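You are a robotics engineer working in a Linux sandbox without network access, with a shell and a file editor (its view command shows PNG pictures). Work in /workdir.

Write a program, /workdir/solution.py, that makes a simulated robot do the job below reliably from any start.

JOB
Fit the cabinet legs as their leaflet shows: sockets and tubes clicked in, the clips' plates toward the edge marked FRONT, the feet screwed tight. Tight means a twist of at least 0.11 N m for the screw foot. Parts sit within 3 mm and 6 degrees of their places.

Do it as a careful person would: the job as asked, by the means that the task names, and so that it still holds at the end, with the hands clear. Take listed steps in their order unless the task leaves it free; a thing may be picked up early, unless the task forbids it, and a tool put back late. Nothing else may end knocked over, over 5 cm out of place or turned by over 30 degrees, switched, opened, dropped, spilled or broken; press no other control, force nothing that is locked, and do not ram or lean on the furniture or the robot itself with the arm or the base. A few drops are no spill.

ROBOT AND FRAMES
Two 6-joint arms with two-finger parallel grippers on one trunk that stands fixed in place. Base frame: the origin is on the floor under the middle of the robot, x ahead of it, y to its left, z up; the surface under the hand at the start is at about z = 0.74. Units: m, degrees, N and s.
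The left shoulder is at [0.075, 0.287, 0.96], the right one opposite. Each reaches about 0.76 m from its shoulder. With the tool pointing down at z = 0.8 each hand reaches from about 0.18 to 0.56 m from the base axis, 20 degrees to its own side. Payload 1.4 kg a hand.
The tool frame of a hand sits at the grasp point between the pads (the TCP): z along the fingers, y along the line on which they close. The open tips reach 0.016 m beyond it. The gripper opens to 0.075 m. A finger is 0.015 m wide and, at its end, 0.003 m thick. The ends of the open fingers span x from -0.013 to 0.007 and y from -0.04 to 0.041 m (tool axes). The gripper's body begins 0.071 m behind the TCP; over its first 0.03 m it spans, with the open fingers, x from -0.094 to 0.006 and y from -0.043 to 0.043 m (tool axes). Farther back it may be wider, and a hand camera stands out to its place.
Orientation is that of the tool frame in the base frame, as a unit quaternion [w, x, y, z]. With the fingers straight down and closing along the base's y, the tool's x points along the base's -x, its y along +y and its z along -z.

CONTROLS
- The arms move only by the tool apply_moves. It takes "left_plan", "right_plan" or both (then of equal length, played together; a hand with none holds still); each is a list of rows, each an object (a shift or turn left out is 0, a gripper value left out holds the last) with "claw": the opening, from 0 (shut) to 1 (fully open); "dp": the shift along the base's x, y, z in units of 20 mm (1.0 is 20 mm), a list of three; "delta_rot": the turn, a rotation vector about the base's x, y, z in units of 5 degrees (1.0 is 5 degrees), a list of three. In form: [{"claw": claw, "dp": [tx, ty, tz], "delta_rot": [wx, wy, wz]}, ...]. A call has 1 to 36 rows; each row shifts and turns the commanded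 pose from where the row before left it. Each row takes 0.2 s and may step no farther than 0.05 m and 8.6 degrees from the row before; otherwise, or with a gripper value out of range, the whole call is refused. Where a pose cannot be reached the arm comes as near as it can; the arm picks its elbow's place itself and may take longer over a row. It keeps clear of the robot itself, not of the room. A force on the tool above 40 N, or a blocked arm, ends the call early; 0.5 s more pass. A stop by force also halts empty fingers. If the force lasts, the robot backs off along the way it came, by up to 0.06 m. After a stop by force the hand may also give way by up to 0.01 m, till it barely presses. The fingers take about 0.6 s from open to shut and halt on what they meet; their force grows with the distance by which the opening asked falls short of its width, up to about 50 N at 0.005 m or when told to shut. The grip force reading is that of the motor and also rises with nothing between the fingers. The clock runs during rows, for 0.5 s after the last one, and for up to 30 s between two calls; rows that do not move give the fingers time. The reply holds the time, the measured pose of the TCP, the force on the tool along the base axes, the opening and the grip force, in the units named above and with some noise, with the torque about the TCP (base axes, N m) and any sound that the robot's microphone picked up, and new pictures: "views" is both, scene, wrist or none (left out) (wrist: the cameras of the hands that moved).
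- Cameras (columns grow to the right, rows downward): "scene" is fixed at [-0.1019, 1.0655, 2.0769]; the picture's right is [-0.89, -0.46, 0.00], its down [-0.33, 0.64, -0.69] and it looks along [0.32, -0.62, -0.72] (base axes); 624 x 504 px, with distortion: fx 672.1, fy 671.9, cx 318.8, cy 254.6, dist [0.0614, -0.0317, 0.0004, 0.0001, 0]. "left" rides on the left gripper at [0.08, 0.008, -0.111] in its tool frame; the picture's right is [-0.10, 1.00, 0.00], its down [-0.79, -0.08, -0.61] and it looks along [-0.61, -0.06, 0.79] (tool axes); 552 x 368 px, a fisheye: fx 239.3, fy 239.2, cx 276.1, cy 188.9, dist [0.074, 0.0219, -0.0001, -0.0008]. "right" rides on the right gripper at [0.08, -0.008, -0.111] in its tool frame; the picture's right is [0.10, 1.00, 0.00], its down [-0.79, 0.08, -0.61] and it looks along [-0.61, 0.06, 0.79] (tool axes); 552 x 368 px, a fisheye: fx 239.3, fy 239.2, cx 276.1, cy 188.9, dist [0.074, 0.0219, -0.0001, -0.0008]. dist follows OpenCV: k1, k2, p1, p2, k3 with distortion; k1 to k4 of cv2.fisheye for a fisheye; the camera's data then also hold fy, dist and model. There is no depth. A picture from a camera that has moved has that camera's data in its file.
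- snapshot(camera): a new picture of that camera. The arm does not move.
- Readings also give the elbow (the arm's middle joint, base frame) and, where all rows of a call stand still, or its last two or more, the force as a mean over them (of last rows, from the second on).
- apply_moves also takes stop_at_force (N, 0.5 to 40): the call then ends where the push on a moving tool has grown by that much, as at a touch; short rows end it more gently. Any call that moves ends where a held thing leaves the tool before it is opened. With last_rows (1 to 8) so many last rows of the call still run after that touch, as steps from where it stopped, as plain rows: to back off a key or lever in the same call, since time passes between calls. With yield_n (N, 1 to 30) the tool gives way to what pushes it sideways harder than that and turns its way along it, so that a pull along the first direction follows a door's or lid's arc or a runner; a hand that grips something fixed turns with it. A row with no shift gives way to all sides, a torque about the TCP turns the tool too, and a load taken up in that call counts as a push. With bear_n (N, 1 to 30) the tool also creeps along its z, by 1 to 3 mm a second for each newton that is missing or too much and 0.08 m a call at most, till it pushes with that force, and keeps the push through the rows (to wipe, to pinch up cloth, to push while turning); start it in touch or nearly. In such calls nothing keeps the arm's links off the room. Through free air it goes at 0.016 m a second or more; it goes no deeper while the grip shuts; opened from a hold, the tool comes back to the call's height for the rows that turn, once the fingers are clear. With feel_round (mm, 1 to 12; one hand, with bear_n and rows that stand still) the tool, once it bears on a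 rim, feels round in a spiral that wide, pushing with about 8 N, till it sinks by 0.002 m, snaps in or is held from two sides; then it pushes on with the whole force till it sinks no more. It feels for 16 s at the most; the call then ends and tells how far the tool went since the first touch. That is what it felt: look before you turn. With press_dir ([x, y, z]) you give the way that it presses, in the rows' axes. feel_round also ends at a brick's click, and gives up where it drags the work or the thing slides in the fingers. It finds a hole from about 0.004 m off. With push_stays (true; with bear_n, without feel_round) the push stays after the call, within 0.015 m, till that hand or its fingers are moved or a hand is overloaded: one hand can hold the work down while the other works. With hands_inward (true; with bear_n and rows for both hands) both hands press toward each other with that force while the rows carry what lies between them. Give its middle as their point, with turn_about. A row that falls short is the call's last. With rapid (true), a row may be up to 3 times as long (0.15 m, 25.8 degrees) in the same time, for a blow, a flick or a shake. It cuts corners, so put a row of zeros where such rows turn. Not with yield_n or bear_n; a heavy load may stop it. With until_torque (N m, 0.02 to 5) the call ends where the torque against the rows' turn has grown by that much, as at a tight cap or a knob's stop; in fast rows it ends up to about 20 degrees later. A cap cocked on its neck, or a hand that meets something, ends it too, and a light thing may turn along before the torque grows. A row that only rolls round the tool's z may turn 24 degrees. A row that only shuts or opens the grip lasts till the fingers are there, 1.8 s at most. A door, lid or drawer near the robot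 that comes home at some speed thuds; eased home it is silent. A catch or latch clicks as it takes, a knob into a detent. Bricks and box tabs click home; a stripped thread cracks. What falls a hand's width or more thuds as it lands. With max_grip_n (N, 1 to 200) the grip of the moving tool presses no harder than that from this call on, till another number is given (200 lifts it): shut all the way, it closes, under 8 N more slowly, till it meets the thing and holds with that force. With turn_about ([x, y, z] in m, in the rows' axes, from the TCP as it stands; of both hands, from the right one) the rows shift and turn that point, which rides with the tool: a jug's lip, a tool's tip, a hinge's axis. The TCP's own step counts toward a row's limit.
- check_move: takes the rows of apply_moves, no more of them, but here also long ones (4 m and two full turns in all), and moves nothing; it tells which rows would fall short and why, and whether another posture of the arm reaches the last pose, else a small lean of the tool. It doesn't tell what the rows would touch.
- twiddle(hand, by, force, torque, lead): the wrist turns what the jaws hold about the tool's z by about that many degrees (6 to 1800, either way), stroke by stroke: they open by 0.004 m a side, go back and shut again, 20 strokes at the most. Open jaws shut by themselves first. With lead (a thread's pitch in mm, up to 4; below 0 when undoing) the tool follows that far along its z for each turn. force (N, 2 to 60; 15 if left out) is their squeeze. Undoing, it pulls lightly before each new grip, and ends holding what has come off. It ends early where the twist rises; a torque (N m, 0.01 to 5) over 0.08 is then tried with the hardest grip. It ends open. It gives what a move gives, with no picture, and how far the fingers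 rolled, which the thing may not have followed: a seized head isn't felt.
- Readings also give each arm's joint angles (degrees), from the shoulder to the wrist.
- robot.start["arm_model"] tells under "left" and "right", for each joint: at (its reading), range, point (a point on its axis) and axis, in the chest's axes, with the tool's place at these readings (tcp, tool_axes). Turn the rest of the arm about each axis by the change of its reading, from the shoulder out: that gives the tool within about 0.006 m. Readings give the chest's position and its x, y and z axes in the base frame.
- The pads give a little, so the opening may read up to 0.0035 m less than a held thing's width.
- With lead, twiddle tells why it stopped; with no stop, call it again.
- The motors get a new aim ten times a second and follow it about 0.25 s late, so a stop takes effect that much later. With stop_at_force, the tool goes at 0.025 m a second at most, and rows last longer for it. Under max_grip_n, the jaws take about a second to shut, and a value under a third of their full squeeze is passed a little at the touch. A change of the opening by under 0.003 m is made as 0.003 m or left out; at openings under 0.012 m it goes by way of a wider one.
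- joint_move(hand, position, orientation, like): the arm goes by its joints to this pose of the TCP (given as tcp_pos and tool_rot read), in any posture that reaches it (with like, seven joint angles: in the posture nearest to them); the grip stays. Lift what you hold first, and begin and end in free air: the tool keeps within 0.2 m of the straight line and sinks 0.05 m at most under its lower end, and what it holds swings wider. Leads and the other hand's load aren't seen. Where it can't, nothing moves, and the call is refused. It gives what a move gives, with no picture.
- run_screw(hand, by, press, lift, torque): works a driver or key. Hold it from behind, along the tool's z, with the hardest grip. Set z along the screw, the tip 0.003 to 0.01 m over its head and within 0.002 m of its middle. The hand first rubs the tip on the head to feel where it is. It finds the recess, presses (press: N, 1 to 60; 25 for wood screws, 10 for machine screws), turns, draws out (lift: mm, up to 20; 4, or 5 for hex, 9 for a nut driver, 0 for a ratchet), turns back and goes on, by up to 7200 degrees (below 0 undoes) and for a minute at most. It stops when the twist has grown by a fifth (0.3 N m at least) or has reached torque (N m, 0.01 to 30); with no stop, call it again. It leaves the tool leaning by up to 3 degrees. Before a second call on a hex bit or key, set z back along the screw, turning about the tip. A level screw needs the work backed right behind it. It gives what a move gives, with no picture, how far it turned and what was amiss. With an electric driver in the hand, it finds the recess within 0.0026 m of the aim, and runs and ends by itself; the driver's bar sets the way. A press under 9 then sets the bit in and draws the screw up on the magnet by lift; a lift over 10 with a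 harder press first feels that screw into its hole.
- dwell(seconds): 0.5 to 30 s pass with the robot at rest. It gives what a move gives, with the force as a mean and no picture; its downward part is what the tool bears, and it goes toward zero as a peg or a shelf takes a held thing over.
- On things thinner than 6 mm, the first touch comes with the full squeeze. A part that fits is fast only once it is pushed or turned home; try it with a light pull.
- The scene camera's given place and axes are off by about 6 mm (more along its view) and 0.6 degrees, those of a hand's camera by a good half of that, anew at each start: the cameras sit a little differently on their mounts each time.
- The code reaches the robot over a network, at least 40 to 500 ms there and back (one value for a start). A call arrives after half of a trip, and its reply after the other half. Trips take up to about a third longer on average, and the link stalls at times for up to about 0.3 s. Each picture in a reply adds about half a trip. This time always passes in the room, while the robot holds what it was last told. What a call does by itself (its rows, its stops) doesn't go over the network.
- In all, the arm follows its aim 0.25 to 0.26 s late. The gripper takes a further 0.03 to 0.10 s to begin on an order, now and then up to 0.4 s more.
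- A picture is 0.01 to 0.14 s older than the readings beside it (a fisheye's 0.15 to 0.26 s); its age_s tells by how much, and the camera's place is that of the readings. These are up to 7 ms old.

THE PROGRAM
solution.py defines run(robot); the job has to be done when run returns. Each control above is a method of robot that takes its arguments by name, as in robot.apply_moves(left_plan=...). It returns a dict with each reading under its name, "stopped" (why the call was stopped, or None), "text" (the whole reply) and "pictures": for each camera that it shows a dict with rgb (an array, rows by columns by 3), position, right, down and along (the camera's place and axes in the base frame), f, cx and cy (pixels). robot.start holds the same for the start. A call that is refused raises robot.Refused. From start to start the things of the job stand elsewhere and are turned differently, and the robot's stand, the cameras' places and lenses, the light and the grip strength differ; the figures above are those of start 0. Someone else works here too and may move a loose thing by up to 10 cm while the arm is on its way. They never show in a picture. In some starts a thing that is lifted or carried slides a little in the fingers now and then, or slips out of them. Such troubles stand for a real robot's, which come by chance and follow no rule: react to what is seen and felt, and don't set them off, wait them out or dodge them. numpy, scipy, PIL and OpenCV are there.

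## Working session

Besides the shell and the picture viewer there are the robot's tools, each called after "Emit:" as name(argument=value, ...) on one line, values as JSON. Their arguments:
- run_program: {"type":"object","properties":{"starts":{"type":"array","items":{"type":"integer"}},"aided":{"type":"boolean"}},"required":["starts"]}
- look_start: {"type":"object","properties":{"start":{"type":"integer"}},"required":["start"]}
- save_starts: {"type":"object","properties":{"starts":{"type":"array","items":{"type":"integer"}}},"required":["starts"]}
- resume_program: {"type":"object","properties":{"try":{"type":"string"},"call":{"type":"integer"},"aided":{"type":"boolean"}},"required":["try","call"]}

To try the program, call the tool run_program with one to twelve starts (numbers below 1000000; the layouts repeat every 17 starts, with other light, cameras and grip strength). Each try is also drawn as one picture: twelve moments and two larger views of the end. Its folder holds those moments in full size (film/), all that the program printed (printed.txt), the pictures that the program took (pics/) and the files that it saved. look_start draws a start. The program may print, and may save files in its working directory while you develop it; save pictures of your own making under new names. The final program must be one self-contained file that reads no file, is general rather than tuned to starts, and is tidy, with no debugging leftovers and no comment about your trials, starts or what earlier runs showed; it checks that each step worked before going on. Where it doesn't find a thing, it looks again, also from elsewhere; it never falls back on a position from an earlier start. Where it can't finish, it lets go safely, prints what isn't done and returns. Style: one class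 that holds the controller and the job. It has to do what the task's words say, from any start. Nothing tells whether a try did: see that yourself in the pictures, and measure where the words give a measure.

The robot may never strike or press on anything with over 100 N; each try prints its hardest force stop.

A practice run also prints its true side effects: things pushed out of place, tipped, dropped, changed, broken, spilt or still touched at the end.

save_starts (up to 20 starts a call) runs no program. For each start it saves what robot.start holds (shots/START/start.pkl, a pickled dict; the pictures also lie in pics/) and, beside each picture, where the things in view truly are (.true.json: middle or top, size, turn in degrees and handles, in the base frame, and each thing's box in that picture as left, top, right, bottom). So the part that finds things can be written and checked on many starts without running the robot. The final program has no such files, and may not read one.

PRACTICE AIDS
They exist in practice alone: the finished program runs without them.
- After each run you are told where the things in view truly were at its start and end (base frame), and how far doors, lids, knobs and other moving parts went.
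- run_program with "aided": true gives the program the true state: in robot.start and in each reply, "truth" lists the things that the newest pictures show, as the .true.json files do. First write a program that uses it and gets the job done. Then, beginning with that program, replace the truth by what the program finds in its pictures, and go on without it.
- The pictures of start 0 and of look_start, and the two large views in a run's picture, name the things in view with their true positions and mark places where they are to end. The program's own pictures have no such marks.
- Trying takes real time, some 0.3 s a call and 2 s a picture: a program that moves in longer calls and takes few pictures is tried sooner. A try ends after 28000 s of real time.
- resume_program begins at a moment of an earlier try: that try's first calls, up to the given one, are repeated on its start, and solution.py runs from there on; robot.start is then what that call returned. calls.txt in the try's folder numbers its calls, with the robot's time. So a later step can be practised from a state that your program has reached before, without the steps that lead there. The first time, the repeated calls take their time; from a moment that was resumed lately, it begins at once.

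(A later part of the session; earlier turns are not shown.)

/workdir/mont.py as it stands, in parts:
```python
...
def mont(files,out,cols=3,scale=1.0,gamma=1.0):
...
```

```bash
cd /workdir && cat src/c1_motion.py
```

```text
from src.model import *


class LegFitter:
    """The controller and the job."""

    def __init__(self, robot):
        self.robot = robot
        self.reply = robot.start
        self.random = np.random.default_rng(0)
        self.errors = {hand: ERROR_MEAN.copy() for hand in HANDS}
        self.play = {hand: np.zeros(6) for hand in HANDS}
        self.aim = {hand: self.reading(hand) for hand in HANDS}
        self.joints = {hand: backward(hand, self.aim[hand]) for hand in HANDS}
        self.held = {hand: None for hand in HANDS}
        self.mounts = {hand: [] for hand in HANDS}
        self.lens = {}
        self.views = []
        self.panel = None
        self.loose = []
        self.fitted = {}
        self.heard = ""
        self.set_heights(np.where(MAP[..., 0] > 0.56, 1.05, 0.85))
        for hand in HANDS:
            self.look(hand, robot.start["pictures"][hand])

    # ------------------------------------------------------------ talking to the robot

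    def call(self, name, **arguments):
        reply = getattr(self.robot, name)(**arguments)
        self.called(name, reply)  # DBG
        if "left_tcp_pos" in reply:
            self.reply = reply
            self.heard += " ".join(line for line in reply["text"].splitlines() if line.startswith("heard"))
            for hand in HANDS:
                q = backward(hand, self.reading(hand))
                if np.isfinite(q).all():
                    moved = (q - self.joints[hand]) / np.maximum(-ERROR_MEAN[6:12], 1e-3)
                    self.play[hand], self.joints[hand] = np.clip(self.play[hand] + moved, -1, 1), q
        return reply

    def reading(self, hand):
        w, x, y, z = self.reply[hand + "_tool_rot"]
        return frame(self.reply[hand + "_tcp_pos"], Rotation.from_quat([x, y, z, w]).as_matrix())

    def tool(self, hand):
        """Where the tool truly is."""
        return true_tool(hand, self.joints[hand], self.play[hand], self.errors[hand])

    def gap(self, hand):
        return self.reply[hand + "_finger_gap"]

    def command_for(self, hand, tools):
        """What to command so that the tool truly gets to these poses."""
        commands = tools
        for _ in range(3):
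            q = backward(hand, commands)
            step = inverse(true_tool(hand, q, 0, self.errors[hand])) @ tools
            commands = commands @ np.where(np.isfinite(step), step, np.eye(4))
        return commands

    def follow(self, hand, commands, claw=None, **options):
        """Plays commanded poses as rows; tells why they were stopped, if they were."""
        commands, last, rows = list(commands), self.aim[hand], []
        for command in commands:
            step = untwist(inverse(last) @ command)
            count = int(max(np.linalg.norm(step[:3]) / 0.045, np.linalg.norm(step[3:]) / (8.3 * DEG))) + 1
            rows += list(blend(last, command, np.arange(1, count + 1) / count))
            last = command
        for first in range(0, len(rows), 36):
            poses = [self.aim[hand]] + rows[first:first + 36]
            plan = [{"dp": ((b[:3, 3] - a[:3, 3]) / 0.02).tolist(),
                     "delta_rot": (rotvec(b[:3, :3] @ a[:3, :3].T) / (5 * DEG)).tolist()}
                    for a, b in zip(poses, poses[1:])]
            if claw is not None:
                plan[0]["claw"] = claw
            stopped = self.call("apply_moves", **{hand + "_plan": plan}, **options)["stopped"]
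            self.aim[hand] = self.reading(hand) if stopped else poses[-1]
            if stopped:
                self.show(hand, "STOP")  # DBG
                return stopped
        return None

    def glide(self, hand, goal, step=0.012, **options):
        """A straight move of the tool."""
        start = true_tool(hand, backward(hand, self.aim[hand]), 0, self.errors[hand])
        way = untwist(inverse(start) @ goal)
        count = int(max(np.linalg.norm(way[:3]) / step, np.linalg.norm(way[3:]) / (5 * DEG))) + 1
        tools = blend(start, goal, np.arange(1, count + 1) / count)
        return self.follow(hand, self.command_for(hand, tools), **options)

    def settle(self, hand, goal, within=0.0005):
        """Makes up for the joints' friction till the tool rests at the goal."""
        for _ in range(5):
            now, aim = self.tool(hand), self.aim[hand]
            miss, skew = goal[:3, 3] - now[:3, 3], rotvec(goal[:3, :3] @ now[:3, :3].T)
            if (np.linalg.norm(miss) < within and np.linalg.norm(skew) < 0.6 * DEG) or np.linalg.norm(miss) > 0.012:
                return
            self.follow(hand, [frame(aim[:3, 3] + 0.7 * miss, rotation(0.7 * skew) @ aim[:3, :3])] * 2)

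    def grip(self, hand, force):
        self.call("apply_moves", **{hand + "_plan": [{"claw": 0.0}]}, max_grip_n=force)

    def open(self, hand, gap=OPEN):
        self.call("apply_moves", **{hand + "_plan": [{"claw": min(gap / OPEN, 1.0)}]})
        self.held[hand] = None

    # ------------------------------------------------------------ keeping clear

    def set_heights(self, heights):
        """Takes the heights of all that is not part of the job, and works out the distances from it."""
        levels = MAP_CORNER[2] + CELL * np.arange(70)
        self.heights = heights
        self.field = CELL * (ndimage.distance_transform_edt(levels > heights[..., None]) - 0.5).astype(np.float32)

    def things(self):
        """Kind and pose of everything of known shape that is not in a hand."""
        if self.panel is None:
            return []
        return ([SimpleNamespace(kind="panel", pose=self.panel)] + self.loose
                + [SimpleNamespace(kind=kind, pose=self.panel @ seat) for (kind, _), seat in self.fitted.items()])

    def room(self, points, things):
        """How far points are from the table, the things and all else on it."""
        cells = np.moveaxis((points - MAP_CORNER) / CELL, -1, 0)
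        room = np.minimum(ndimage.map_coordinates(self.field, cells, order=1, mode="nearest"), points[..., 2] - TABLE)
        for thing in things:
            local = apply(inverse(thing.pose), points)
            near = (local ** 2).sum(-1) < (np.linalg.norm(SURFACES[thing.kind], axis=1).max() + 0.07) ** 2
            if near.any():
                room[near] = np.minimum(room[near], distance(SOLIDS[thing.kind], local[near]))
        return room

    def reach(self, hand, tools):
        """How far the joints stay from their ends at these poses."""
        return joint_margin(backward(hand, tools) - self.errors[hand][:6])

    def clearance(self, hand, tools, gap, things=None, load=None):
        """The least room round the arm, and round its load, at each of these poses."""
        things = self.things() if things is None else things
        spheres = hand_spheres(gap)
        points, radii = apply(tools, spheres[:, :3]), spheres[:, 3]
        if load is not None:
            points = np.concatenate([points, apply(tools @ load.grasp, SURFACES[load.kind])], 1)
            radii = np.pad(radii, (0, points.shape[1] - len(radii)))
        links = link_frames(hand, np.nan_to_num(backward(hand, tools)))
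        shoulder, elbow, wrist = (links[j][:, None, :3, 3] for j in (1, 2, 3))
        upper = elbow - shoulder
        along = np.clip(((points - shoulder) * upper).sum(-1) / LINKS[2, 2] ** 2, 0, 1)[..., None]
        own = np.minimum(np.linalg.norm(points - shoulder - along * upper, axis=-1) - 0.039,
                         distance(ROBOT_STAND, points))
        forearm = elbow + np.linspace(0, 1, 5)[:, None] * (wrist - elbow)
        return np.minimum((np.minimum(self.room(points, things), own) - radii).min(1),
                          self.room(forearm, things).min(1) - 0.045)

    def route(self, hand, goal):
        """Joint angles along a clear way to the goal, or None."""
        ends = np.array([backward(hand, self.aim[hand]), backward(hand, self.command_for(hand, goal))])
        if not np.isfinite(ends).all():
            return None

        def room(q):
            return self.clearance(hand, true_tool(hand, q, 0, self.errors[hand]), self.gap(hand), load=self.held[hand])

        def between(a, b):
            count = int(np.abs((b - a) * [1, 1, 1, 0.6, 0.6, 0.3]).max() / (2 * DEG)) + 2
            return a + np.linspace(0, 1, count)[:, None] * (b - a)

        def clear(i, j):
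            q = between(nodes[i], nodes[j])
            gone = np.linalg.norm(forward(hand, q)[:, None, :3, 3] - forward(hand, ends)[:, :3, 3], axis=-1)
            return (room(q) > np.minimum(0.016, (at_ends - 0.002 + 0.2 * gone).min(1))).all()

        at_ends, nodes = room(ends), ends
        if clear(0, 1):
            return [between(*ends)]
        for spread in (0.3, 1.0, 2.0):
            share = np.clip(self.random.uniform(-0.5, 1.5, (90, 1)), 0, 1)
            tools = forward(hand, ends[0] + share * (ends[1] - ends[0]))
            tools[:, :3, 3] += self.random.normal(0, 0.03 * spread, (90, 3)) + self.random.uniform(0, 0.13, (90, 1)) * UP
            extra = backward(hand, tools @ twist(self.random.normal(0, 0.2 * spread, (90, 6)) * [0, 0, 0, 1, 1, 2]))
            extra = extra[joint_margin(extra) > 3 * DEG]
            nodes = np.vstack([ends, extra[room(extra) > 0.022][:30]])
            cost, checked = np.linalg.norm((nodes[:, None] - nodes) * [1, 1, 1, 0.5, 0.5, 0.3], axis=-1) + 0.1, set()
            for _ in range(50):
                lengths, before = shortest_path(cost, indices=1, return_predecessors=True)
                if np.isinf(lengths[0]):
                    break
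                way = [0]
                while way[-1] != 1:
                    way.append(before[way[-1]])
                for i, j in zip(way, way[1:]):
                    if (i, j) not in checked and not clear(i, j):
                        cost[i, j] = cost[j, i] = np.inf
                        break
                    checked.add((i, j))
                else:
                    return [between(nodes[i], nodes[j]) for i, j in zip(way, way[1:])]
        return None

    def travel(self, hand, goal):
        """Takes the tool to the goal by a clear way, with the other arm out of it; tells whether it got there."""
        other = HANDS[hand == "left"]
        if abs(self.aim[other][1, 3]) < 0.4 or self.aim[other][2, 3] < 0.95:
            self.park(other)
        return self.swing(hand, goal)

    def swing(self, hand, goal):
        stretches = self.route(hand, goal)
        if stretches is None:
            self.log("no route", hand, goal[:3, 3])  # DBG
            return False
        commands = []
        for q in stretches:
            commands += list(forward(hand, q[::-2][::-1])) + [forward(hand, q[-1])]
        return self.follow(hand, commands) is None

    def park(self, hand):
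        side = 1 if hand == "left" else -1
        return self.swing(hand, tool_pose([0.26, side * 0.46, 0.98], side * 0.6, 0.1))
```

```bash
cd /workdir && cat src/c2_sight.py; cat dev.py build.py solution.py
```

```text
from src.model import *


class LegFitter:

    # ------------------------------------------------------------ pictures and calibration

    def look(self, hand, picture=None):
        """Takes a picture with a hand's camera."""
        if picture is None:
            picture = self.call("snapshot", camera=hand)["pictures"][hand]
        axes = Rotation.from_matrix(np.array([picture["right"], picture["down"], picture["along"]]).T)
        camera = frame(picture["position"], axes.as_matrix())
        self.mounts[hand].append(inverse(self.reading(hand)) @ camera)
        self.lens[hand] = {key: picture[key] for key in ("model", "f", "fy", "cx", "cy", "dist")}
        self.lens[hand]["size"] = picture["rgb"].shape
        read = frame(self.reading(hand)[:3, 3], (camera @ inverse(self.given_mount(hand)))[:3, :3])
        view = SimpleNamespace(hand=hand, rgb=picture["rgb"], lens=self.lens[hand], q=backward(hand, read),
                               play=self.play[hand], gap=self.gap(hand), seen=None)
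        self.place_view(view)
        self.views.append(view)
        self.looked(view)  # DBG
        return view

    def given_mount(self, hand):
        mounts = np.array(self.mounts[hand])
        return frame(mounts[:, :3, 3].mean(0), Rotation.from_matrix(mounts[:, :3, :3]).mean().as_matrix())

    def mount(self, hand):
        """The camera's true pose in the tool frame."""
        return self.given_mount(hand) @ twist(self.errors[hand][54:])

    def place_view(self, view):
        view.tool = true_tool(view.hand, view.q, view.play, self.errors[view.hand])
        view.pose = view.tool @ self.mount(view.hand)
        view.blind = hand_mask(view.lens, self.mount(view.hand), view.gap)

    def look_around(self, hand, points, count, earlier=(), lowest=0.86):
        """Yields pictures that show the points from ways that the earlier ones did not."""
        number = 2500
        tools = tool_pose(points[self.random.integers(len(points), size=number)],
                          self.random.uniform(-2.6, 2.6, number), self.random.uniform(-0.35, 0.65, number))
        tools = tools @ shift(self.random.uniform(-0.06, 0.03, number), self.random.normal(0, 0.07, number),
                              -self.random.uniform(0.11, 0.27, number))
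        tools = tools[(self.reach(hand, tools) > 7 * DEG) & (tools[:, 2, 3] > lowest)][:400]
        tools = tools[self.clearance(hand, tools, OPEN) > 0.02]
        cameras = np.concatenate([tools @ self.mount(hand)] + [view.pose[None] for view in earlier])
        local = apply(inverse(cameras), points)
        hidden = sample(hand_mask(self.lens[hand], self.mount(hand), OPEN), project(self.lens[hand], local))
        worth = (hidden < 0.5) * np.minimum(1, 0.3 / np.linalg.norm(local, axis=-1)) ** 2
        ways = unit(cameras[:, None, :3, 3] - points)
        novelty, untried = np.ones(worth.shape), list(range(len(tools)))

        def count_in(i):
            novelty[:] *= 1 - 0.9 * worth[i] * np.exp(-((ways - ways[i]) ** 2).sum(-1) / 0.25)

        for i in range(len(tools), len(cameras)):
            count_in(i)
        while count and untried:
            best = untried.pop(np.argmax((worth * novelty).sum(1)[untried]))
            if self.travel(hand, tools[best]):
                count_in(best)
                count -= 1
                yield self.look(hand)

    def sight_holes(self, view, panel):
        """Works out the camera's pose over the panel from two or more of its groups of four holes."""
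        camera, spots = inverse(panel) @ view.pose, dark_spots(view.rgb)
        ways = rays(view.lens, spots) @ camera[:3, :3].T
        spots, ways = spots[ways[:, 2] < -0.15], ways[ways[:, 2] < -0.15]
        flat = (camera[:3, 3] - ways * camera[2, 3] / ways[:, 2:])[:, :2]
        holes, pixels = [], []
        for leg, middle in enumerate(LEGS):
            near = np.flatnonzero(np.linalg.norm(flat - middle, axis=1) < 0.048)[:12]
            for four in map(list, itertools.combinations(near, 4)):
                square = flat[four] - flat[four].mean(0)
                order = 2 * (square[:, 0] > 0) + (square[:, 1] > 0)
                if len(set(order)) == 4 and np.abs(square - PEGS[order]).max() < 0.0055:
                    holes += list(4 * leg + order)
                    pixels += list(spots[four])
                    break
        if len(holes) < 8:
            return False

        def residuals(x):
            return (project(view.lens, apply(inverse(camera @ twist(x)), HOLES[holes])) - pixels).reshape(len(x), -1)

        x, information = gauss_newton(residuals, np.zeros(6), 8)
        if not np.sqrt(np.mean(residuals(x[None]) ** 2)) < 0.35:
            return False
        view.seen, view.doubt = camera @ twist(x), np.linalg.inv(information) * 0.15 ** 2
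        return True

    def label_guesses(self, view):
        """Poses of the panel that would explain the blue patches in a picture."""
        plane = MAP * [1, 1, 0] + PANEL_TOP * UP
        pixels = project(view.lens, apply(inverse(view.pose), plane))
        colour = sample(cv2.GaussianBlur(view.rgb.astype(np.float32), (0, 0), 1), pixels)
        blue = ((colour[..., 2] - colour[..., 0]) > 0.17 * (colour[..., 2] + colour[..., 0]) + 6) & (
            sample(view.blind, pixels) < 0.5)
        labels, count = ndimage.label(ndimage.binary_closing(blue, iterations=2))
        for i in range(1, count + 1):
            patch = plane[labels == i]
            if 0.0015 < len(patch) * CELL ** 2 < 0.008:
                along = np.linalg.svd(patch - patch.mean(0), full_matrices=False)[2][0]
                for yaw in np.arctan2(along[1], along[0]) + np.array([0, np.pi]):
                    yield frame(patch.mean(0)) @ turn(z=yaw) @ frame(-LABEL)

    def sightings(self, hand):
        return [view for view in self.views if view.hand == hand and view.seen is not None]

    def sight_panel(self, view):
        """Adds a picture to the calibration if it shows the holes; the first ones must show the label too."""
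        guesses = [self.panel] if len(self.sightings(view.hand)) >= 2 else self.label_guesses(view)
        if not any(self.sight_holes(view, guess) for guess in guesses):
            return False
        if self.panel is None:
            found = view.pose @ inverse(view.seen)
            self.panel = shift(*found[:2, 3], PANEL_TOP) @ turn(z=heading(found))
        self.fit_errors()
        return True

    def find_panel(self):
        ground = MAP[30:90:6, 90:200:6].reshape(-1, 3)
        searches = [self.look_around(hand, ground, 4) for hand in HANDS * 3]
        if not any(self.sight_panel(view) for view in itertools.chain(list(self.views), *searches)):
            return False
        self.set_heights(np.where(MAP[..., 0] > self.panel[0, 3] + 0.2, 1.05, 0.85))
        return True

    def calibrate(self, hand):
        """Takes pictures of the holes from many postures, to which the arm's errors are fitted."""
        for view in self.look_around(hand, apply(self.panel, np.vstack([HOLES, [LABEL] * 4])), 22):
            if self.sight_panel(view) and len(self.sightings(hand)) >= 9:
                break
        return len(self.sightings(hand)) >= 5

    def fit_errors(self):
        sightings = {}
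        for hand in HANDS:
            views = self.sightings(hand)
            if views:
                q, mount = np.array([view.q for view in views]), self.given_mount(hand)
                shaken = forward(hand, q[:, None] + np.diag([0.05, 0.04, 0.04, 0.07, 0.08, 0.12]) * DEG)
                shake = untwist(inverse(forward(hand, q) @ mount)[:, None] @ shaken @ mount)
                doubt = (np.array([view.doubt for view in views]) + np.swapaxes(shake, 1, 2) @ shake
                         + np.diag([0.0002] * 3 + [0.03 * DEG] * 3) ** 2)
                sightings[hand] = (q, np.array([view.play for view in views]), gravity_torques(hand, q), mount,
                                   np.array([view.seen for view in views]), np.linalg.inv(np.linalg.cholesky(doubt)))

        def panel(x):
            return self.panel @ shift(0.01 * x[..., 120], 0.01 * x[..., 121]) @ turn(z=0.02 * x[..., 122])

        def errors(x, hand):
            return ERROR_MEAN + ERROR_SPREAD * (x[..., :60] if hand == "left" else x[..., 60:120])

        def residuals(x):
            terms = [x[:, :120], 0.01 * x[:, 120:]]
            for hand, (q, play, torques, mount, seen, weight) in sightings.items():
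                e = errors(x, hand)[:, None]
                cameras = true_tool(hand, q, play, e, torques) @ mount @ twist(e[..., 54:])
                misses = untwist(inverse(cameras) @ panel(x)[:, None] @ seen)
                terms.append((weight @ misses[..., None]).reshape(len(x), -1))
            return np.hstack(terms)

        start = np.concatenate([(self.errors[hand] - ERROR_MEAN) / ERROR_SPREAD for hand in HANDS] + [np.zeros(3)])
        x, _ = gauss_newton(residuals, start, 4)
        self.calibrated = np.sqrt(np.mean(residuals(x[None])[0, 123:] ** 2)), np.linalg.norm(x[:120])  # DBG
        self.errors, self.panel = {hand: errors(x, hand) for hand in HANDS}, panel(x)
        for view in self.views:
            self.place_view(view)

    def survey(self, hand):
        """Takes pictures of the table on a hand's side of the panel."""
        side = 1 if hand == "left" else -1
        ground = MAP[18:125:7, ::7].reshape(-1, 3)
        across = side * (ground[:, 1] - self.panel[1, 3])
        ground = ground[(across > 0.12) & (across < 0.5)]
        return list(self.look_around(hand, ground, 9, self.views))
import sys,pickle,time;sys.path.insert(0,'/workdir')
from full import *
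import full
np.set_printoptions(precision=4,suppress=True,linewidth=200)
class Dev(LegFitter):
    def __init__(s,robot):
        s.calls=0;s.now=robot.start.get('truth');s.truth0=s.now;s.t0=time.time();s.cpu0=time.process_time();LegFitter.__init__(s,robot)
    def log(s,*a):
        print('#%d %.0fs'%(s.calls,s.reply.get('time_s',0)),*a,file=open('dbg.txt','a') if s.robot is not None else sys.stdout)
    def called(s,name,r):
        s.calls+=1
        if 'truth' in r: s.now=r['truth']
    def looked(s,v): v.truth=s.now;v.call=s.calls
    def show(s,h,tag=''):
        r=s.reply;std=('time_s','chest','left_','right_','left joints','right joints','truth')
        T=s.tool(h);e=s.reading(h)
        s.log(tag,h,(T[:3,3]*1000).round(1),'lag',((s.aim[h][:3,3]-e[:3,3])*1000).round(1),'F',r[h+'_force'],'T',r[h+'_torque'],'gap',r[h+'_finger_gap'],r[h+'_gripper_force'],[l[:150] for l in r['text'].split('\n') if not l.startswith(std)])
    def save(s,name='state'):
        d={k:v for k,v in s.__dict__.items() if k not in('robot','field')};keep=[]
        for v in s.views: keep.append({k:v.__dict__.pop(k) for k in list(v.__dict__) if k in('blind','maps')})
        pickle.dump(d,open(name+'.pkl','wb'))
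        for v,k in zip(s.views,keep): v.__dict__.update(k)
        s.log('saved',name,'cpu %.0f real %.0f'%(time.process_time()-s.cpu0,time.time()-s.t0))
    @classmethod
    def load(c,robot,path):
        s=c.__new__(c);s.__dict__.update(pickle.load(open(path,'rb')));s.robot=robot;s.set_heights(s.heights)
        for v in s.views: s.place_view(v)
        s.t0=time.time();s.cpu0=time.process_time()
        return s
import glob,re,sys
def build(final):
    out=''
    for f in ['geo','shape','model','colour']:
        try: s=open(f'/workdir/src/{f}.py').read()
        except FileNotFoundError: continue
        out+=re.sub(r'^from src\.\w+ import \*\n','',s)
    for i,f in enumerate(sorted(glob.glob('/workdir/src/c[0-9]*.py'))):
        s=re.sub(r'^from src\.\w+ import \*\n','',open(f).read())
        out+=s if i==0 else s.split('class LegFitter:\n',1)[1]
    if final: out=''.join(l for l in out.splitlines(True) if not l.rstrip().endswith('# DBG'))
    return out
open('/workdir/full.py','w').write(build(False))
if 'final' in sys.argv: open('/workdir/solution.py','w').write(build(True))
import sys;sys.path.insert(0,'/workdir')
from dev import *
def run(robot):
    s=Dev(robot)
    ok=s.find_panel();s.log('panel',ok,len(s.views),s.panel is not None and (s.panel[:3,3],heading(s.panel)/DEG))
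    for h in HANDS:
        ok=s.calibrate(h);s.log('cal',h,ok,len(s.views),s.calibrated);s.survey(h)
    s.log(s.panel[:3,3],heading(s.panel)/DEG);s.save()
```

```bash
cd /workdir && cat core1.py; cat mont.py tab.py; python3 tab.py | cut -c1-260
```

```text
from core0 import *
from src.shape import *
SH=dict(socket=([cylinder(4.4,0,9,x=a,y=b) for a in(-14,14) for b in(-14,14)]+[cylinder(29,9,13),cylinder(18.85,13,37.6)],[(.0142,.0376)]),
 tube=([cylinder(13.8,0,23),cylinder(15.85,23,84.3)],[(.0105,.0843)]),
 foot=([cylinder(9,0,25),cylinder(23.85,25,36.8)],[(.0188,.0378)]),
 clip=([cylinder(20.9,0,15.7,16.6),box((-5.7,5.7),(-32.3,-20),(0,15.7)),box((-20.7,20.7),(-35.8,-32.3),(0,21.7))],[]),
 panel=([box((-170.2,170.2),(-118.3,118.3),(-17,0))],[]))
FINGER=np.array([[16,-2,7,3],[0,-13,7,6],[-20,-30,7,11],[-40,-56,7,18],[-55,-85,7,25],[-71,-90,7,25]])/1e3
def prep(s,v):
    f=v.rgb.astype(np.float32);v.grey=f[...,1]/100
    v.feat=dict(clip=-(f[...,0]-f[...,1])/60,panel=-(f[...,0]-.3*f[...,1])/100);v.feat['tube']=v.feat['socket']=v.feat['foot']=(f[...,1]-.5*f[...,2])/55
    m=np.zeros(f.shape[:2],np.uint8);C=inverse(s.cam_mount(v.hand))
    for sg in(-1,1):
        P=np.array([[[x,sg*(v.gap/2+y),z] for x in(a,b) for y in(0,t)] for z,a,b,t in FINGER])
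        for i in range(len(P)-1): cv2.fillConvexPoly(m,cv2.convexHull(project(v.lens,apply(C,P[i:i+2].reshape(-1,3))).round().astype(np.int32)),1)
    u=project(v.lens,apply(C,[[x,y,z] for x in(-.094,.006) for y in(-.05,0,.05) for z in(-.066,-.13)]));cv2.fillConvexPoly(m,cv2.convexHull(u.round().astype(np.int32)),1)
    m[:3]=m[-3:]=1;yy,xx=np.mgrid[:368,:552];m[np.hypot(xx-276,yy-188)>275]=1
    v.blind=cv2.dilate(m,np.ones((7,7),np.uint8)).astype(np.float32)
def fit(s,kind,T,views,sig,B=None,spans=(6,4,3,2,2),step=.002,others=()):
    B=frame(T[:3,3]) if B is None else B;x=np.zeros(6);sig=np.array(sig,float)+1e-9;T0=inverse(B)@T
    for span in spans:
        H=np.diag(1/sig**2);g=-x/sig**2;n_all=0;n_ok=0
        Ts=B@twist(np.vstack([x,x+1e-5*np.eye(6)]))@T0
        for v in views:
            if not hasattr(v,'blind'): prep(s,v)
            C=inverse(v.pose)@Ts;p,t,a,inn=outline(*SH[kind],inverse(C[0])[:3,3],step)
            U=project(v.lens,p@np.swapaxes(C[:,:3,:3],1,2)+C[:,None,:3,3]);uv=U[0]
            tt=unit(project(v.lens,apply(C[0],p+1e-4*t))-uv);n=tt[:,::-1]*[1,-1];n*=np.sign(((project(v.lens,apply(C[0],p+1e-4*a))-uv)*n).sum(1))[:,None]
            ok=sample(v.blind,uv)<.5
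            for k2,T2 in others:
                I=inverse(T2);e=apply(I,v.pose[:3,3]);ok&=first_hit(SH[k2][0],e,apply(I@Ts[0],p+.002*a)-e)>(1 if kind=='panel' else 1e9)*.999
            o,w=edge_offsets(v.feat[kind],uv,n,span)
            if inn.any(): o[inn],w[inn]=edge_offsets(v.grey*2,uv[inn],n[inn],span)
            J=(((U[1:]-uv)*n).sum(2)/1e-5).T;W=ok*np.clip(w/.2,0,1)**2/(1+(o/(span/3))**2)**2/.5**2
            H+=J.T@(W[:,None]*J);g+=J.T@(W*o);n_all+=ok.sum();n_ok+=(ok&(w>.08)&(np.abs(o)<1)).sum()
        x=x+np.linalg.solve(H,g)
    return B@twist(x)@T0,n_ok/max(n_all,1),x,np.sqrt(np.diag(np.linalg.inv(H)))
def overlay(v,kind,T,k=4,half=55):
    C=inverse(v.pose)@T;eye=inverse(C)[:3,3];p,t,a,inn=outline(*SH[kind],eye,.002)
    uv=project(v.lens,apply(C,p));c=uv.mean(0).round().astype(int)
    im=cv2.getRectSubPix(v.rgb,(2*half+1,2*half+1),(float(c[0]),float(c[1])));im=(255*(im/255.)**.6).astype(np.uint8)
    im=cv2.resize(im,None,fx=k,fy=k,interpolation=cv2.INTER_CUBIC)[...,::-1].copy()
    for x,y in (uv-c+half+.5)*k-.5: cv2.circle(im,(int(round(x)),int(round(y))),1,(0,255,255),-1)
    return im
def base_pose(t): return t['pose']@shift(z=-t['size'][2]/2,y=.0075*('clip' in t['name']))
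def leg(s,i,z=0.): return s.panel@shift([-.125,.125,-.125,.125][i],[-.072,-.072,.072,.072][i],z)
def true_near(s,name,p):
    c=[t for t in s.now if name in t['name']]
    if not c: return None
    t=min(c,key=lambda t:np.linalg.norm(apply(s.map,t['centre'])-p));return (apply(inverse(s.P_true),t['centre'])*1000).round(1),t['yaw'],t['tilt']
def pick(s,h,kind,T,G,force=30,up=.06):
    s.swing(h,frame([*G[:2,3],max(.88,G[2,3]+up)],G[:3,:3]) if joint_margin(backward(h,frame([*G[:2,3],.9],G[:3,:3])))>.03 else shift(x=-.03,z=.11)@G)
    s.line(h,shift(z=.03)@G);s.line(h,G,step=.01);s.settle(h,G,.001);s.grip(h,0.,max_grip_n=force);s.show(h,'grip')
    held=inverse(s.tool(h))@T;s.line(h,shift(z=up)@G);return held
def inhand(s,h,kind,held,tag):
    v=s.view(h);T=v.tool@held
    T2,sup,x,sd=fit(s,kind,T,[v],[.003,.002,.003,.01,.06,.05*(kind=='clip')],B=v.tool)
    s.log('inhand',kind,round(sup,2),(x*[1e3,1e3,1e3,1/DEG,1/DEG,1/DEG]).round(2),(sd*[1e3,1e3,1e3,1/DEG,1/DEG,1/DEG]).round(2));cv2.imwrite(f'o_{tag}.png',overlay(v,kind,T2))
    return inverse(v.tool)@T2,v
def repanel(s,v):
    if s.sight(v) is not None: P=v.pose@inverse(v.seen)
    else: P=fit(s,'panel',s.panel,[v],[.003]*3+[.005]*3,step=.006)[0]
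    return P
import cv2,sys,numpy as np
def mont(files,out,cols=3,scale=1.0,gamma=1.0):
    ims=[]
    for f in files:
        im=cv2.imread(f) if isinstance(f,str) else f
        if gamma!=1: im=(255*(im/255.)**gamma).astype(np.uint8)
        im=cv2.resize(im,None,fx=scale,fy=scale,interpolation=cv2.INTER_CUBIC if scale>1 else cv2.INTER_AREA)
        if isinstance(f,str): cv2.putText(im,f.split('/')[-1][:-4],(3,14),0,.5,(0,255,255),1)
        ims.append(im)
    h=max(i.shape[0] for i in ims);w=max(i.shape[1] for i in ims)
    rows=(len(ims)+cols-1)//cols
    o=np.zeros((rows*h,min(cols,len(ims))*w,3),np.uint8)
    for k,i in enumerate(ims): o[k//cols*h:k//cols*h+i.shape[0],k%cols*w:k%cols*w+i.shape[1]]=i
    cv2.imwrite(out,o)
if __name__=='__main__':
    mont(sys.argv[4:],'/workdir/pics/m.png',int(sys.argv[1]),float(sys.argv[2]),float(sys.argv[3]))
import json,pickle
for i in range(17):
    s=pickle.load(open(f'shots/{i}/start.pkl','rb'))
    seen={}
    for c in ['scene','left','right']:
        for t in json.load(open(f'shots/{i}/pics/000_{c}.true.json'))['things']:
            seen[(t['name'],tuple(t['centre']))]=t
    print('==',i,'L',s['left_tcp_pos'],'R',s['right_tcp_pos'],'chest',s['chest position'], s['arm_model']['left']['point'][0], s['arm_model']['right']['point'][0])
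    last=None
    for k in sorted(seen):
        t=seen[k]
        if 'breaker' in t['name']: continue
        extra={a:b for a,b in t.items() if a not in('name','centre','size','yaw','tilt','foot_top_z','box')}
        if t['name']!=last: print('\n  ' if last else '  ',t['name'],t['size'],end=' ')
        last=t['name']
        print([round(x*1000) for x in t['centre']],int(t['yaw']),('TILT%d'%t['tilt'] if t['tilt'] else ''),extra or '',end='; ')
    print()
== 0 L [0.2575, 0.0898, 1.0017] R [0.2626, -0.4573, 1.0173] chest [-0.0001, 0.0001, 0.96] [0.06, 0.3, -0.0409] [0.06, -0.3, -0.0409]
   cabinet floor panel [0.34, 0.238, 0.018] [422, -1, 749] -101  ; 
   leg socket [0.058, 0.058, 0.038] [521, -259, 759] 128  ; [568, 247, 759] -81  ; [580, 339, 759] -115  ; [634, -274, 759] -96  ; 
   leg tube [0.032, 0.032, 0.085] [368, 341, 782] -71  ; [373, 271, 782] -88  ; [445, 237, 782] -73  ; [454, 308, 782] -85  ; 
   plinth clip [0.042, 0.057, 0.022] [277, 241, 751] -96  ; [289, 318, 751] 157  ; 
   screw foot [0.048, 0.048, 0.038] [278, -299, 759] -65  ; [418, -415, 759] 55  ; [537, -353, 759] 65  ; [549, -438, 759] -87  ; 
== 1 L [0.3251, 0.085, 0.9594] R [0.2911, -0.164, 1.0241] chest [-0.0001, 0.0001, 0.9599] [0.06, 0.3, -0.0409] [0.06, -0.3, -0.0409]
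   cabinet floor panel [0.34, 0.238, 0.018] [417, -89, 749] -87  ; 
   leg socket [0.058, 0.058, 0.038] [527, -341, 759] -64  ; [530, -432, 759] -87  ; [544, 226, 759] -81  ; [548, 137, 759] -78  ; 
   leg tube [0.032, 0.032, 0.085] [361, 210, 756] -124 TILT90 ; [378, 139, 782] -76  ; [458, 151, 756] 69 TILT90 ; [458, 224, 782] -116  ; 
   plinth clip [0.042, 0.057, 0.022] [274, 149, 751] -97  ; [295, 212, 751] -85  ; 
   screw foot [0.048, 0.048, 0.038] [277, -442, 759] -87  ; [287, -324, 759] 110  ; [514, -521, 759] -59  ; [639, -388, 759] -161  ; 
   thick pine block [0.12, 0.12, 0.027] [395, -380, 753] -90  ; 
== 2 L [0.2738, 0.0211, 0.9595] R [0.2972, -0.2605, 0.9588] chest [-0.0001, -0.0001, 0.9601] [0.06, 0.3, -0.0409] [0.06, -0.3, -0.0409]
   cabinet floor panel [0.34, 0.238, 0.018] [329, -97, 749] -97  ; 
   leg socket [0.058, 0.058, 0.038] [480, -345, 759] -74  ; [483, 230, 759] -112  ; [515, 68, 759] -87  ; [526, -509, 759] 123  ; 
   leg tube [0.032, 0.032, 0.085] [313, 133, 782] -85  ; [325, 225, 782] -90  ; [388, 132, 782] -72  ; [400, 235, 756] 159 TILT90 ; 
   plinth clip [0.042, 0.057, 0.022] [224, 127, 751] -93  ; [240, 226, 751] 179  ; 
   screw foot [0.048, 0.048, 0.038] [203, -440, 759] -152  ; [262, -400, 757] 17 TILT59 ; [371, -528, 759] 133  ; [524, -250, 759] -79  ; 
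   thick pine block [0.12, 0.12, 0.027] [345, -380, 753] -90  ; 
== 3 L [0.315, 0.1087, 0.9605] R [0.3156, -0.1096, 0.9946] chest [-0.0, 0.0001, 0.9601] [0.06, 0.3, -0.0409] [0.06, -0.3, -0.0409]
   cabinet floor panel [0.34, 0.238, 0.018] [439, -5, 749] 96  ; 
   leg socket [0.058, 0.058, 0.038] [528, -339, 759] -80  ; [545, 330, 759] -48  ; [578, -254, 759] -75  ; [585, 233, 759] -91  ; 
   leg tube [0.032, 0.032, 0.085] [369, 340, 782] -87  ; [376, 233, 782] -73  ; [432, 327, 782] -75  ; [447, 234, 756] 138 TILT90 ; 
   plinth clip [0.042, 0.057, 0.022] [260, 343, 751] -76  ; [273, 259, 751] -118  ; 
   screw foot [0.048, 0.048, 0.038] [329, -343, 760] 49 TILT6 ; [392, -420, 759] 3  ; [420, -231, 766] -77  ; [642, -386, 759] 179  ; 
   thick pine block [0.12, 0.12, 0.027] [390, -279, 753] -77  ; 
== 4 L [0.2727, 0.0204, 0.9608] R [0.3183, -0.3011, 0.9846] chest [-0.0, -0.0001, 0.96] [0.06, 0.3, -0.0409] [0.06, -0.3, -0.0409]
   cabinet floor panel [0.34, 0.238, 0.018] [423, -157, 749] 90  ; 
   leg socket [0.058, 0.058, 0.038] [476, -388, 759] -82  ; [502, 191, 759] -58  ; [516, 79, 759] 157  ; [517, -491, 759] -70  ; 
   leg tube [0.032, 0.032, 0.085] [316, 198, 782] -98  ; [325, 58, 782] -106  ; [389, 181, 782] -96  ; [393, 104, 756] 151 TILT90 ; 
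   plinth clip [0.042, 0.057, 0.022] [220, 31, 751] -91  ; [247, 178, 751] -69  ; 
   screw foot [0.048, 0.048, 0.038] [223, -310, 759] 146  ; [228, -517, 759] -95  ; [234, -400, 759] -167  ; [388, -496, 757] 173 TILT59 ; 
   thick pine block [0.12, 0.12, 0.027] [350, -415, 753] -87  ; 
== 5 L [0.2739, 0.0154, 0.9594] R [0.2775, -0.2836, 1.0043] chest [-0.0, 0.0001, 0.96] [0.06, 0.3, -0.0409] [0.06, -0.3, -0.0409]
   cabinet floor panel [0.34, 0.238, 0.018] [364, -150, 749] -90  ; 
   leg socket [0.058, 0.058, 0.038] [488, 67, 759] -87  ; [507, -532, 759] -51  ; [563, -437, 759] 89  ; [585, 153, 759] -133  ; 
   leg tube [0.032, 0.032, 0.085] [321, 96, 756] -131 TILT90 ; [328, 170, 782] -91  ; [399, 183, 756] -113 TILT90 ; [412, 74, 756] 53 TILT90 ; 
   plinth clip [0.042, 0.057, 0.022] [213, 158, 751] -88  ; [221, 79, 751] -73  ; 
   screw foot [0.048, 0.048, 0.038] [234, -477, 759] 97  ; [243, -362, 759] -5  ; [305, -550, 759] -92  ; [399, -567, 759] -38  ; 
   thick pine block [0.12, 0.12, 0.027] [345, -430, 753] -90  ; 
== 6 L [0.2787, 0.4355, 1.0055] R [0.2883, -0.1688, 1.0161] chest [0.0001, 0.0002, 0.9602] [0.06, 0.3, -0.0409] [0.06, -0.3, -0.0409]
   cabinet floor panel [0.34, 0.238, 0.018] [394, -55, 749] -82  ; 
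   leg socket [0.058, 0.058, 0.038] [456, -285, 759] 90  ; [502, 202, 759] -89  ; [577, -428, 759] 143  ; [597, 260, 759] -98  ; 
   leg tube [0.032, 0.032, 0.085] [307, 255, 756] 168 TILT90 ; [396, 230, 782] -104  ; [399, 163, 782] -88  ; [411, 310, 782] -78  ; 
   plinth clip [0.042, 0.057, 0.022] [220, 289, 751] -25  ; [254, 189, 751] -100  ; 
   screw foot [0.048, 0.048, 0.038] [209, -430, 759] -47  ; [228, -328, 759] -123  ; [355, -441, 757] -82 TILT59 ; [378, -317, 766] -83  ; 
   thick pine block [0.12, 0.12, 0.027] [343, -362, 753] -83  ; 
== 7 L [0.2877, 0.4219, 0.9587] R [0.3352, -0.2086, 0.987] chest [0.0001, 0.0001, 0.96] [0.06, 0.3, -0.0409] [0.06, -0.3, -0.0409]
   cabinet floor panel [0.34, 0.238, 0.018] [445, -97, 749] -90  ; 
   leg socket [0.058, 0.058, 0.038] [537, 137, 759] -93  ; [538, -445, 759] -154  ; [543, -324, 759] -77  ; [637, 222, 759] -115  ; 
   leg tube [0.032, 0.032, 0.085] [372, 223, 782] -95  ; [413, 142, 782] -84  ; [432, 241, 756] 32 TILT90 ; [467, 113, 782] -72  ; 
   plinth clip [0.042, 0.057, 0.022] [282, 230, 751] -65  ; [322, 114, 751] -88  ; 
   screw foot [0.048, 0.048, 0.038] [281, -319, 759] 97  ; [292, -487, 759] -34  ; [433, -429, 757] 169 TILT59 ; [452, -510, 759] -117  ; 
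   thick pine block [0.12, 0.12, 0.027] [390, -354, 753] -82  ; 
== 8 L [0.2954, 0.4018, 0.9586] R [0.3012, -0.2556, 0.9589] chest [0.0002, 0.0001, 0.9601] [0.06, 0.3, -0.0409] [0.06, -0.3, -0.0409]
   cabinet floor panel [0.34, 0.238, 0.018] [364, -150, 749] -90  ; 
   leg socket [0.058, 0.058, 0.038] [477, 112, 759] -70  ; [532, -360, 759] -86  ; [590, 181, 759] -108  ; [611, -453, 759] 121  ; 
   leg tube [0.032, 0.032, 0.085] [290, 58, 782] -84  ; [310, 165, 782] -65  ; [400, 59, 782] -54  ; [407, 130, 782] -82  ; 
   plinth clip [0.042, 0.057, 0.022] [219, 82, 751] 86  ; [231, 191, 751] -26  ; 
   screw foot [0.048, 0.048, 0.038] [202, -245, 759] 19  ; [206, -530, 759] 26  ; [288, -558, 759] 59  ; [474, -520, 759] -97  ; 
   thick pine block [0.12, 0.12, 0.027] [345, -430, 753] -90  ; 
== 9 L [0.2978, 0.3968, 0.9927] R [0.2755, -0.2805, 0.9826] chest [0.0002, -0.0002, 0.9599] [0.06, 0.3, -0.0409] [0.06, -0.3, -0.0409]
   cabinet floor panel [0.34, 0.238, 0.018] [473, -165, 749] -94  ; 
   leg socket [0.058, 0.058, 0.038] [570, -486, 759] 110  ; [625, 167, 759] 164  ; [637, 80, 759] -168  ; [668, -471, 759] -167  ; 
   leg tube [0.032, 0.032, 0.085] [426, 78, 782] -93  ; [440, 180, 782] -104  ; [502, 190, 782] -120  ; [526, 89, 782] -83  ; 
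   plinth clip [0.042, 0.057, 0.022] [322, 75, 751] -144  ; [336, 201, 751] -78  ; 
   screw foot [0.048, 0.048, 0.038] [292, -311, 759] 42  ; [311, -400, 759] 28  ; [338, -539, 759] 95  ; [429, -559, 759] -146  ; 
   thick pine block [0.12, 0.12, 0.027] [445, -430, 753] -90  ; 
== 10 L [0.3093, 0.3681, 0.9579] R [0.2144, -0.6141, 0.9595] chest [-0.0001, -0.0001, 0.9602] [0.06, 0.3, -0.0409] [0.06, -0.3, -0.0409]
   cabinet floor panel [0.34, 0.238, 0.018] [414, -200, 749] -90  ; 
   leg socket [0.058, 0.058, 0.038] [516, -464, 759] -161  ; [532, -585, 759] -74  ; [540, 121, 759] -76  ; [556, 25, 759] -16  ; 
   leg tube [0.032, 0.032, 0.085] [362, 19, 782] -92  ; [375, 107, 782] -96  ; [437, 108, 782] -122  ; [456, 12, 782] -60  ; 
   plinth clip [0.042, 0.057, 0.022] [278, 147, 751] -68  ; [290, 17, 751] -81  ; 
   screw foot [0.048, 0.048, 0.038] [247, -312, 759] -96  ; [279, -492, 759] 66  ; [441, -620, 759] -89  ; [616, -476, 759] 6  ; 
== 11 L [0.2754, 0.4398, 1.0089] R [0.3059, -0.1347, 0.9604] chest [-0.0, 0.0, 0.96] [0.06, 0.3, -0.0409] [0.06, -0.3, -0.0409]
   cabinet floor panel [0.34, 0.238, 0.018] [425, -60, 749] 90  ; 
   leg socket [0.058, 0.058, 0.038] [570, -311, 759] -87  ; [570, 231, 759] -77  ; [612, -403, 759] -25  ; [693, 268, 759] -139  ; 
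   leg tube [0.032, 0.032, 0.085] [420, 203, 756] -122 TILT90 ; [431, 314, 782] -100  ; [495, 278, 756] 103 TILT90 ; [520, 144, 782] -95  ; 
   plinth clip [0.042, 0.057, 0.022] [317, 190, 751] -96  ; [339, 258, 751] -74  ; 
   screw foot [0.048, 0.048, 0.038] [321, -320, 759] 133  ; [342, -468, 759] -96  ; [397, -362, 766] -97  ; [467, -481, 759] -85  ; 
   thick pine block [0.12, 0.12, 0.027] [442, -328, 753] -97  ; 
== 12 L [0.3087, 0.1269, 0.9855] R [0.2826, -0.1773, 1.0156] chest [0.0001, -0.0001, 0.96] [0.06, 0.3, -0.0409] [0.06, -0.3, -0.0409]
   cabinet floor panel [0.34, 0.238, 0.018] [361, -33, 749] -90  ; 
   leg socket [0.058, 0.058, 0.038] [489, 293, 759] -107  ; [524, -357, 759] -90  ; [529, -161, 759] -179  ; [531, 108, 759] -84  ; 
   leg tube [0.032, 0.032, 0.085] [324, 190, 782] -73  ; [327, 305, 782] -85  ; [402, 248, 782] -107  ; [419, 178, 782] -107  ; 
   plinth clip [0.042, 0.057, 0.022] [225, 293, 751] 52  ; [253, 212, 751] -103  ; 
   screw foot [0.048, 0.048, 0.038] [200, -283, 759] 12  ; [270, -305, 757] 155 TILT59 ; [330, -455, 759] -131  ; [449, -447, 759] 8  ; 
   thick pine block [0.12, 0.12, 0.027] [349, -335, 753] -93  ; 
== 13 L [0.2611, 0.4573, 1.0125] R [0.312, -0.1155, 0.9601] chest [-0.0001, -0.0001, 0.9601] [0.06, 0.3, -0.0409] [0.06, -0.3, -0.0409]
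   cabinet floor panel [0.34, 0.238, 0.018] [384, 11, 749] -91  ; 
   leg socket [0.058, 0.058, 0.038] [536, -217, 759] -74  ; [551, 235, 759] -91  ; [580, 336, 759] -99  ; [625, -418, 759] 155  ; 
   leg tube [0.032, 0.032, 0.085] [370, 263, 782] -55  ; [421, 335, 782] -70  ; [457, 239, 782] -72  ; [564, 128, 782] -57  ; 
   plinth clip [0.042, 0.057, 0.022] [270, 270, 751] -84  ; [297, 349, 751] -66  ; 
   screw foot [0.048, 0.048, 0.038] [270, -328, 759] 169  ; [353, -426, 759] 122  ; [528, -295, 759] -98  ; [653, -299, 759] 108  ; 
   thick pine block [0.12, 0.12, 0.027] [395, -280, 753] -90  ; 
== 14 L [0.2833, 0.4231, 0.9565] R [0.3122, -0.2422, 1.0134] chest [-0.0001, 0.0, 0.96] [0.06, 0.3, -0.0409] [0.06, -0.3, -0.0409]
   cabinet floor panel [0.34, 0.238, 0.018] [392, -113, 749] -92  ; 
   leg socket [0.058, 0.058, 0.038] [550, 115, 759] -68  ; [555, -353, 759] -51  ; [607, 243, 759] -96  ; [651, -334, 759] -76  ; 
   leg tube [0.032, 0.032, 0.085] [372, 222, 756] -32 TILT90 ; [454, 245, 782] -81  ; [457, 98, 782] -81  ; [469, 159, 782] -121  ; 
   plinth clip [0.042, 0.057, 0.022] [251, 202, 751] 95  ; [312, 112, 751] -78  ; 
   screw foot [0.048, 0.048, 0.038] [260, -503, 759] -55  ; [276, -414, 759] 137  ; [447, -427, 766] -92  ; [655, -415, 759] 172  ; 
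   thick pine block [0.12, 0.12, 0.027] [409, -385, 753] -92  ; 
== 15 L [0.3245, 0.0793, 0.9595] R [0.3287, -0.2189, 0.9592] chest [-0.0001, 0.0001, 0.9601] [0.06, 0.3, -0.0409] [0.06, -0.3, -0.0409]
   cabinet floor panel [0.34, 0.238, 0.018] [351, -59, 749] -87  ; 
   leg socket [0.058, 0.058, 0.038] [483, -301, 759] -80  ; [491, 186, 759] -94  ; [578, 278, 759] -96  ; [600, -447, 759] 108  ; 
   leg tube [0.032, 0.032, 0.085] [317, 224, 756] 87 TILT90 ; [388, 245, 782] -81  ; [389, 300, 782] -93  ; [396, 172, 756] -35 TILT90 ; 
   plinth clip [0.042, 0.057, 0.022] [217, 197, 751] -94  ; [243, 295, 751] 47  ; 
   screw foot [0.048, 0.048, 0.038] [219, -290, 759] 131  ; [310, -461, 759] -171  ; [495, -427, 759] 20  ; [590, -317, 759] -96  ; 
   thick pine block [0.12, 0.12, 0.027] [345, -330, 753] -90  ; 
== 16 L [0.2675, 0.0641, 0.9601] R [0.337, -0.2067, 0.9604] chest [-0.0002, 0.0001, 0.96] [0.06, 0.3, -0.0409] [0.06, -0.3, -0.0409]
   cabinet floor panel [0.34, 0.238, 0.018] [382, -50, 749] 90  ; 
   leg socket [0.058, 0.058, 0.038] [479, -476, 759] -86  ; [518, 273, 759] -102  ; [525, 182, 759] -67  ; [588, -275, 759] -99  ; 
   leg tube [0.032, 0.032, 0.085] [316, 160, 782] -79  ; [340, 293, 782] -71  ; [392, 169, 782] -89  ; [412, 268, 756] -80 TILT90 ; 
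   plinth clip [0.042, 0.057, 0.022] [228, 206, 751] -91  ; [267, 292, 751] -58  ; 
   screw foot [0.048, 0.048, 0.038] [209, -293, 759] 35  ; [265, -437, 759] -73  ; [500, -282, 759] -27  ; [576, -378, 759] -171  ; 
   thick pine block [0.12, 0.12, 0.027] [345, -330, 753] -90  ; 
```

View /workdir/start0/pics/000_scene.png

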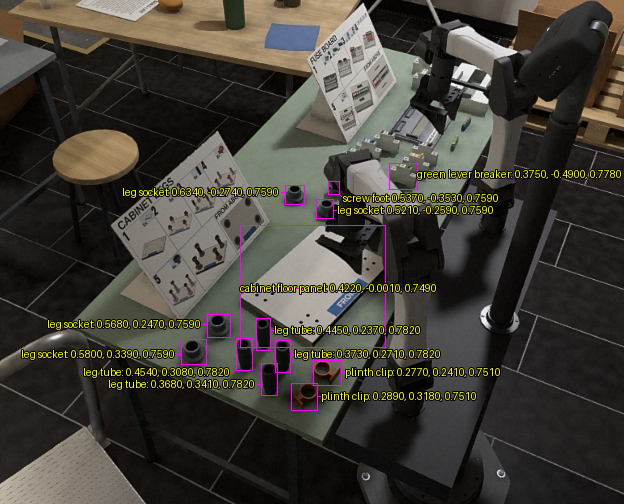

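```bash
cd /workdir && python3 - <<'E'
from mont import *
ims=[]
for i in range(17):
    im=cv2.imread(f'shots/{i}/pics/000_scene.png');cv2.putText(im,str(i),(5,40),0,1.3,(0,255,255),2);ims.append(im)
mont(ims,'pics/m.png',5,0.6,0.6)
E
```

```text
(no output)
```

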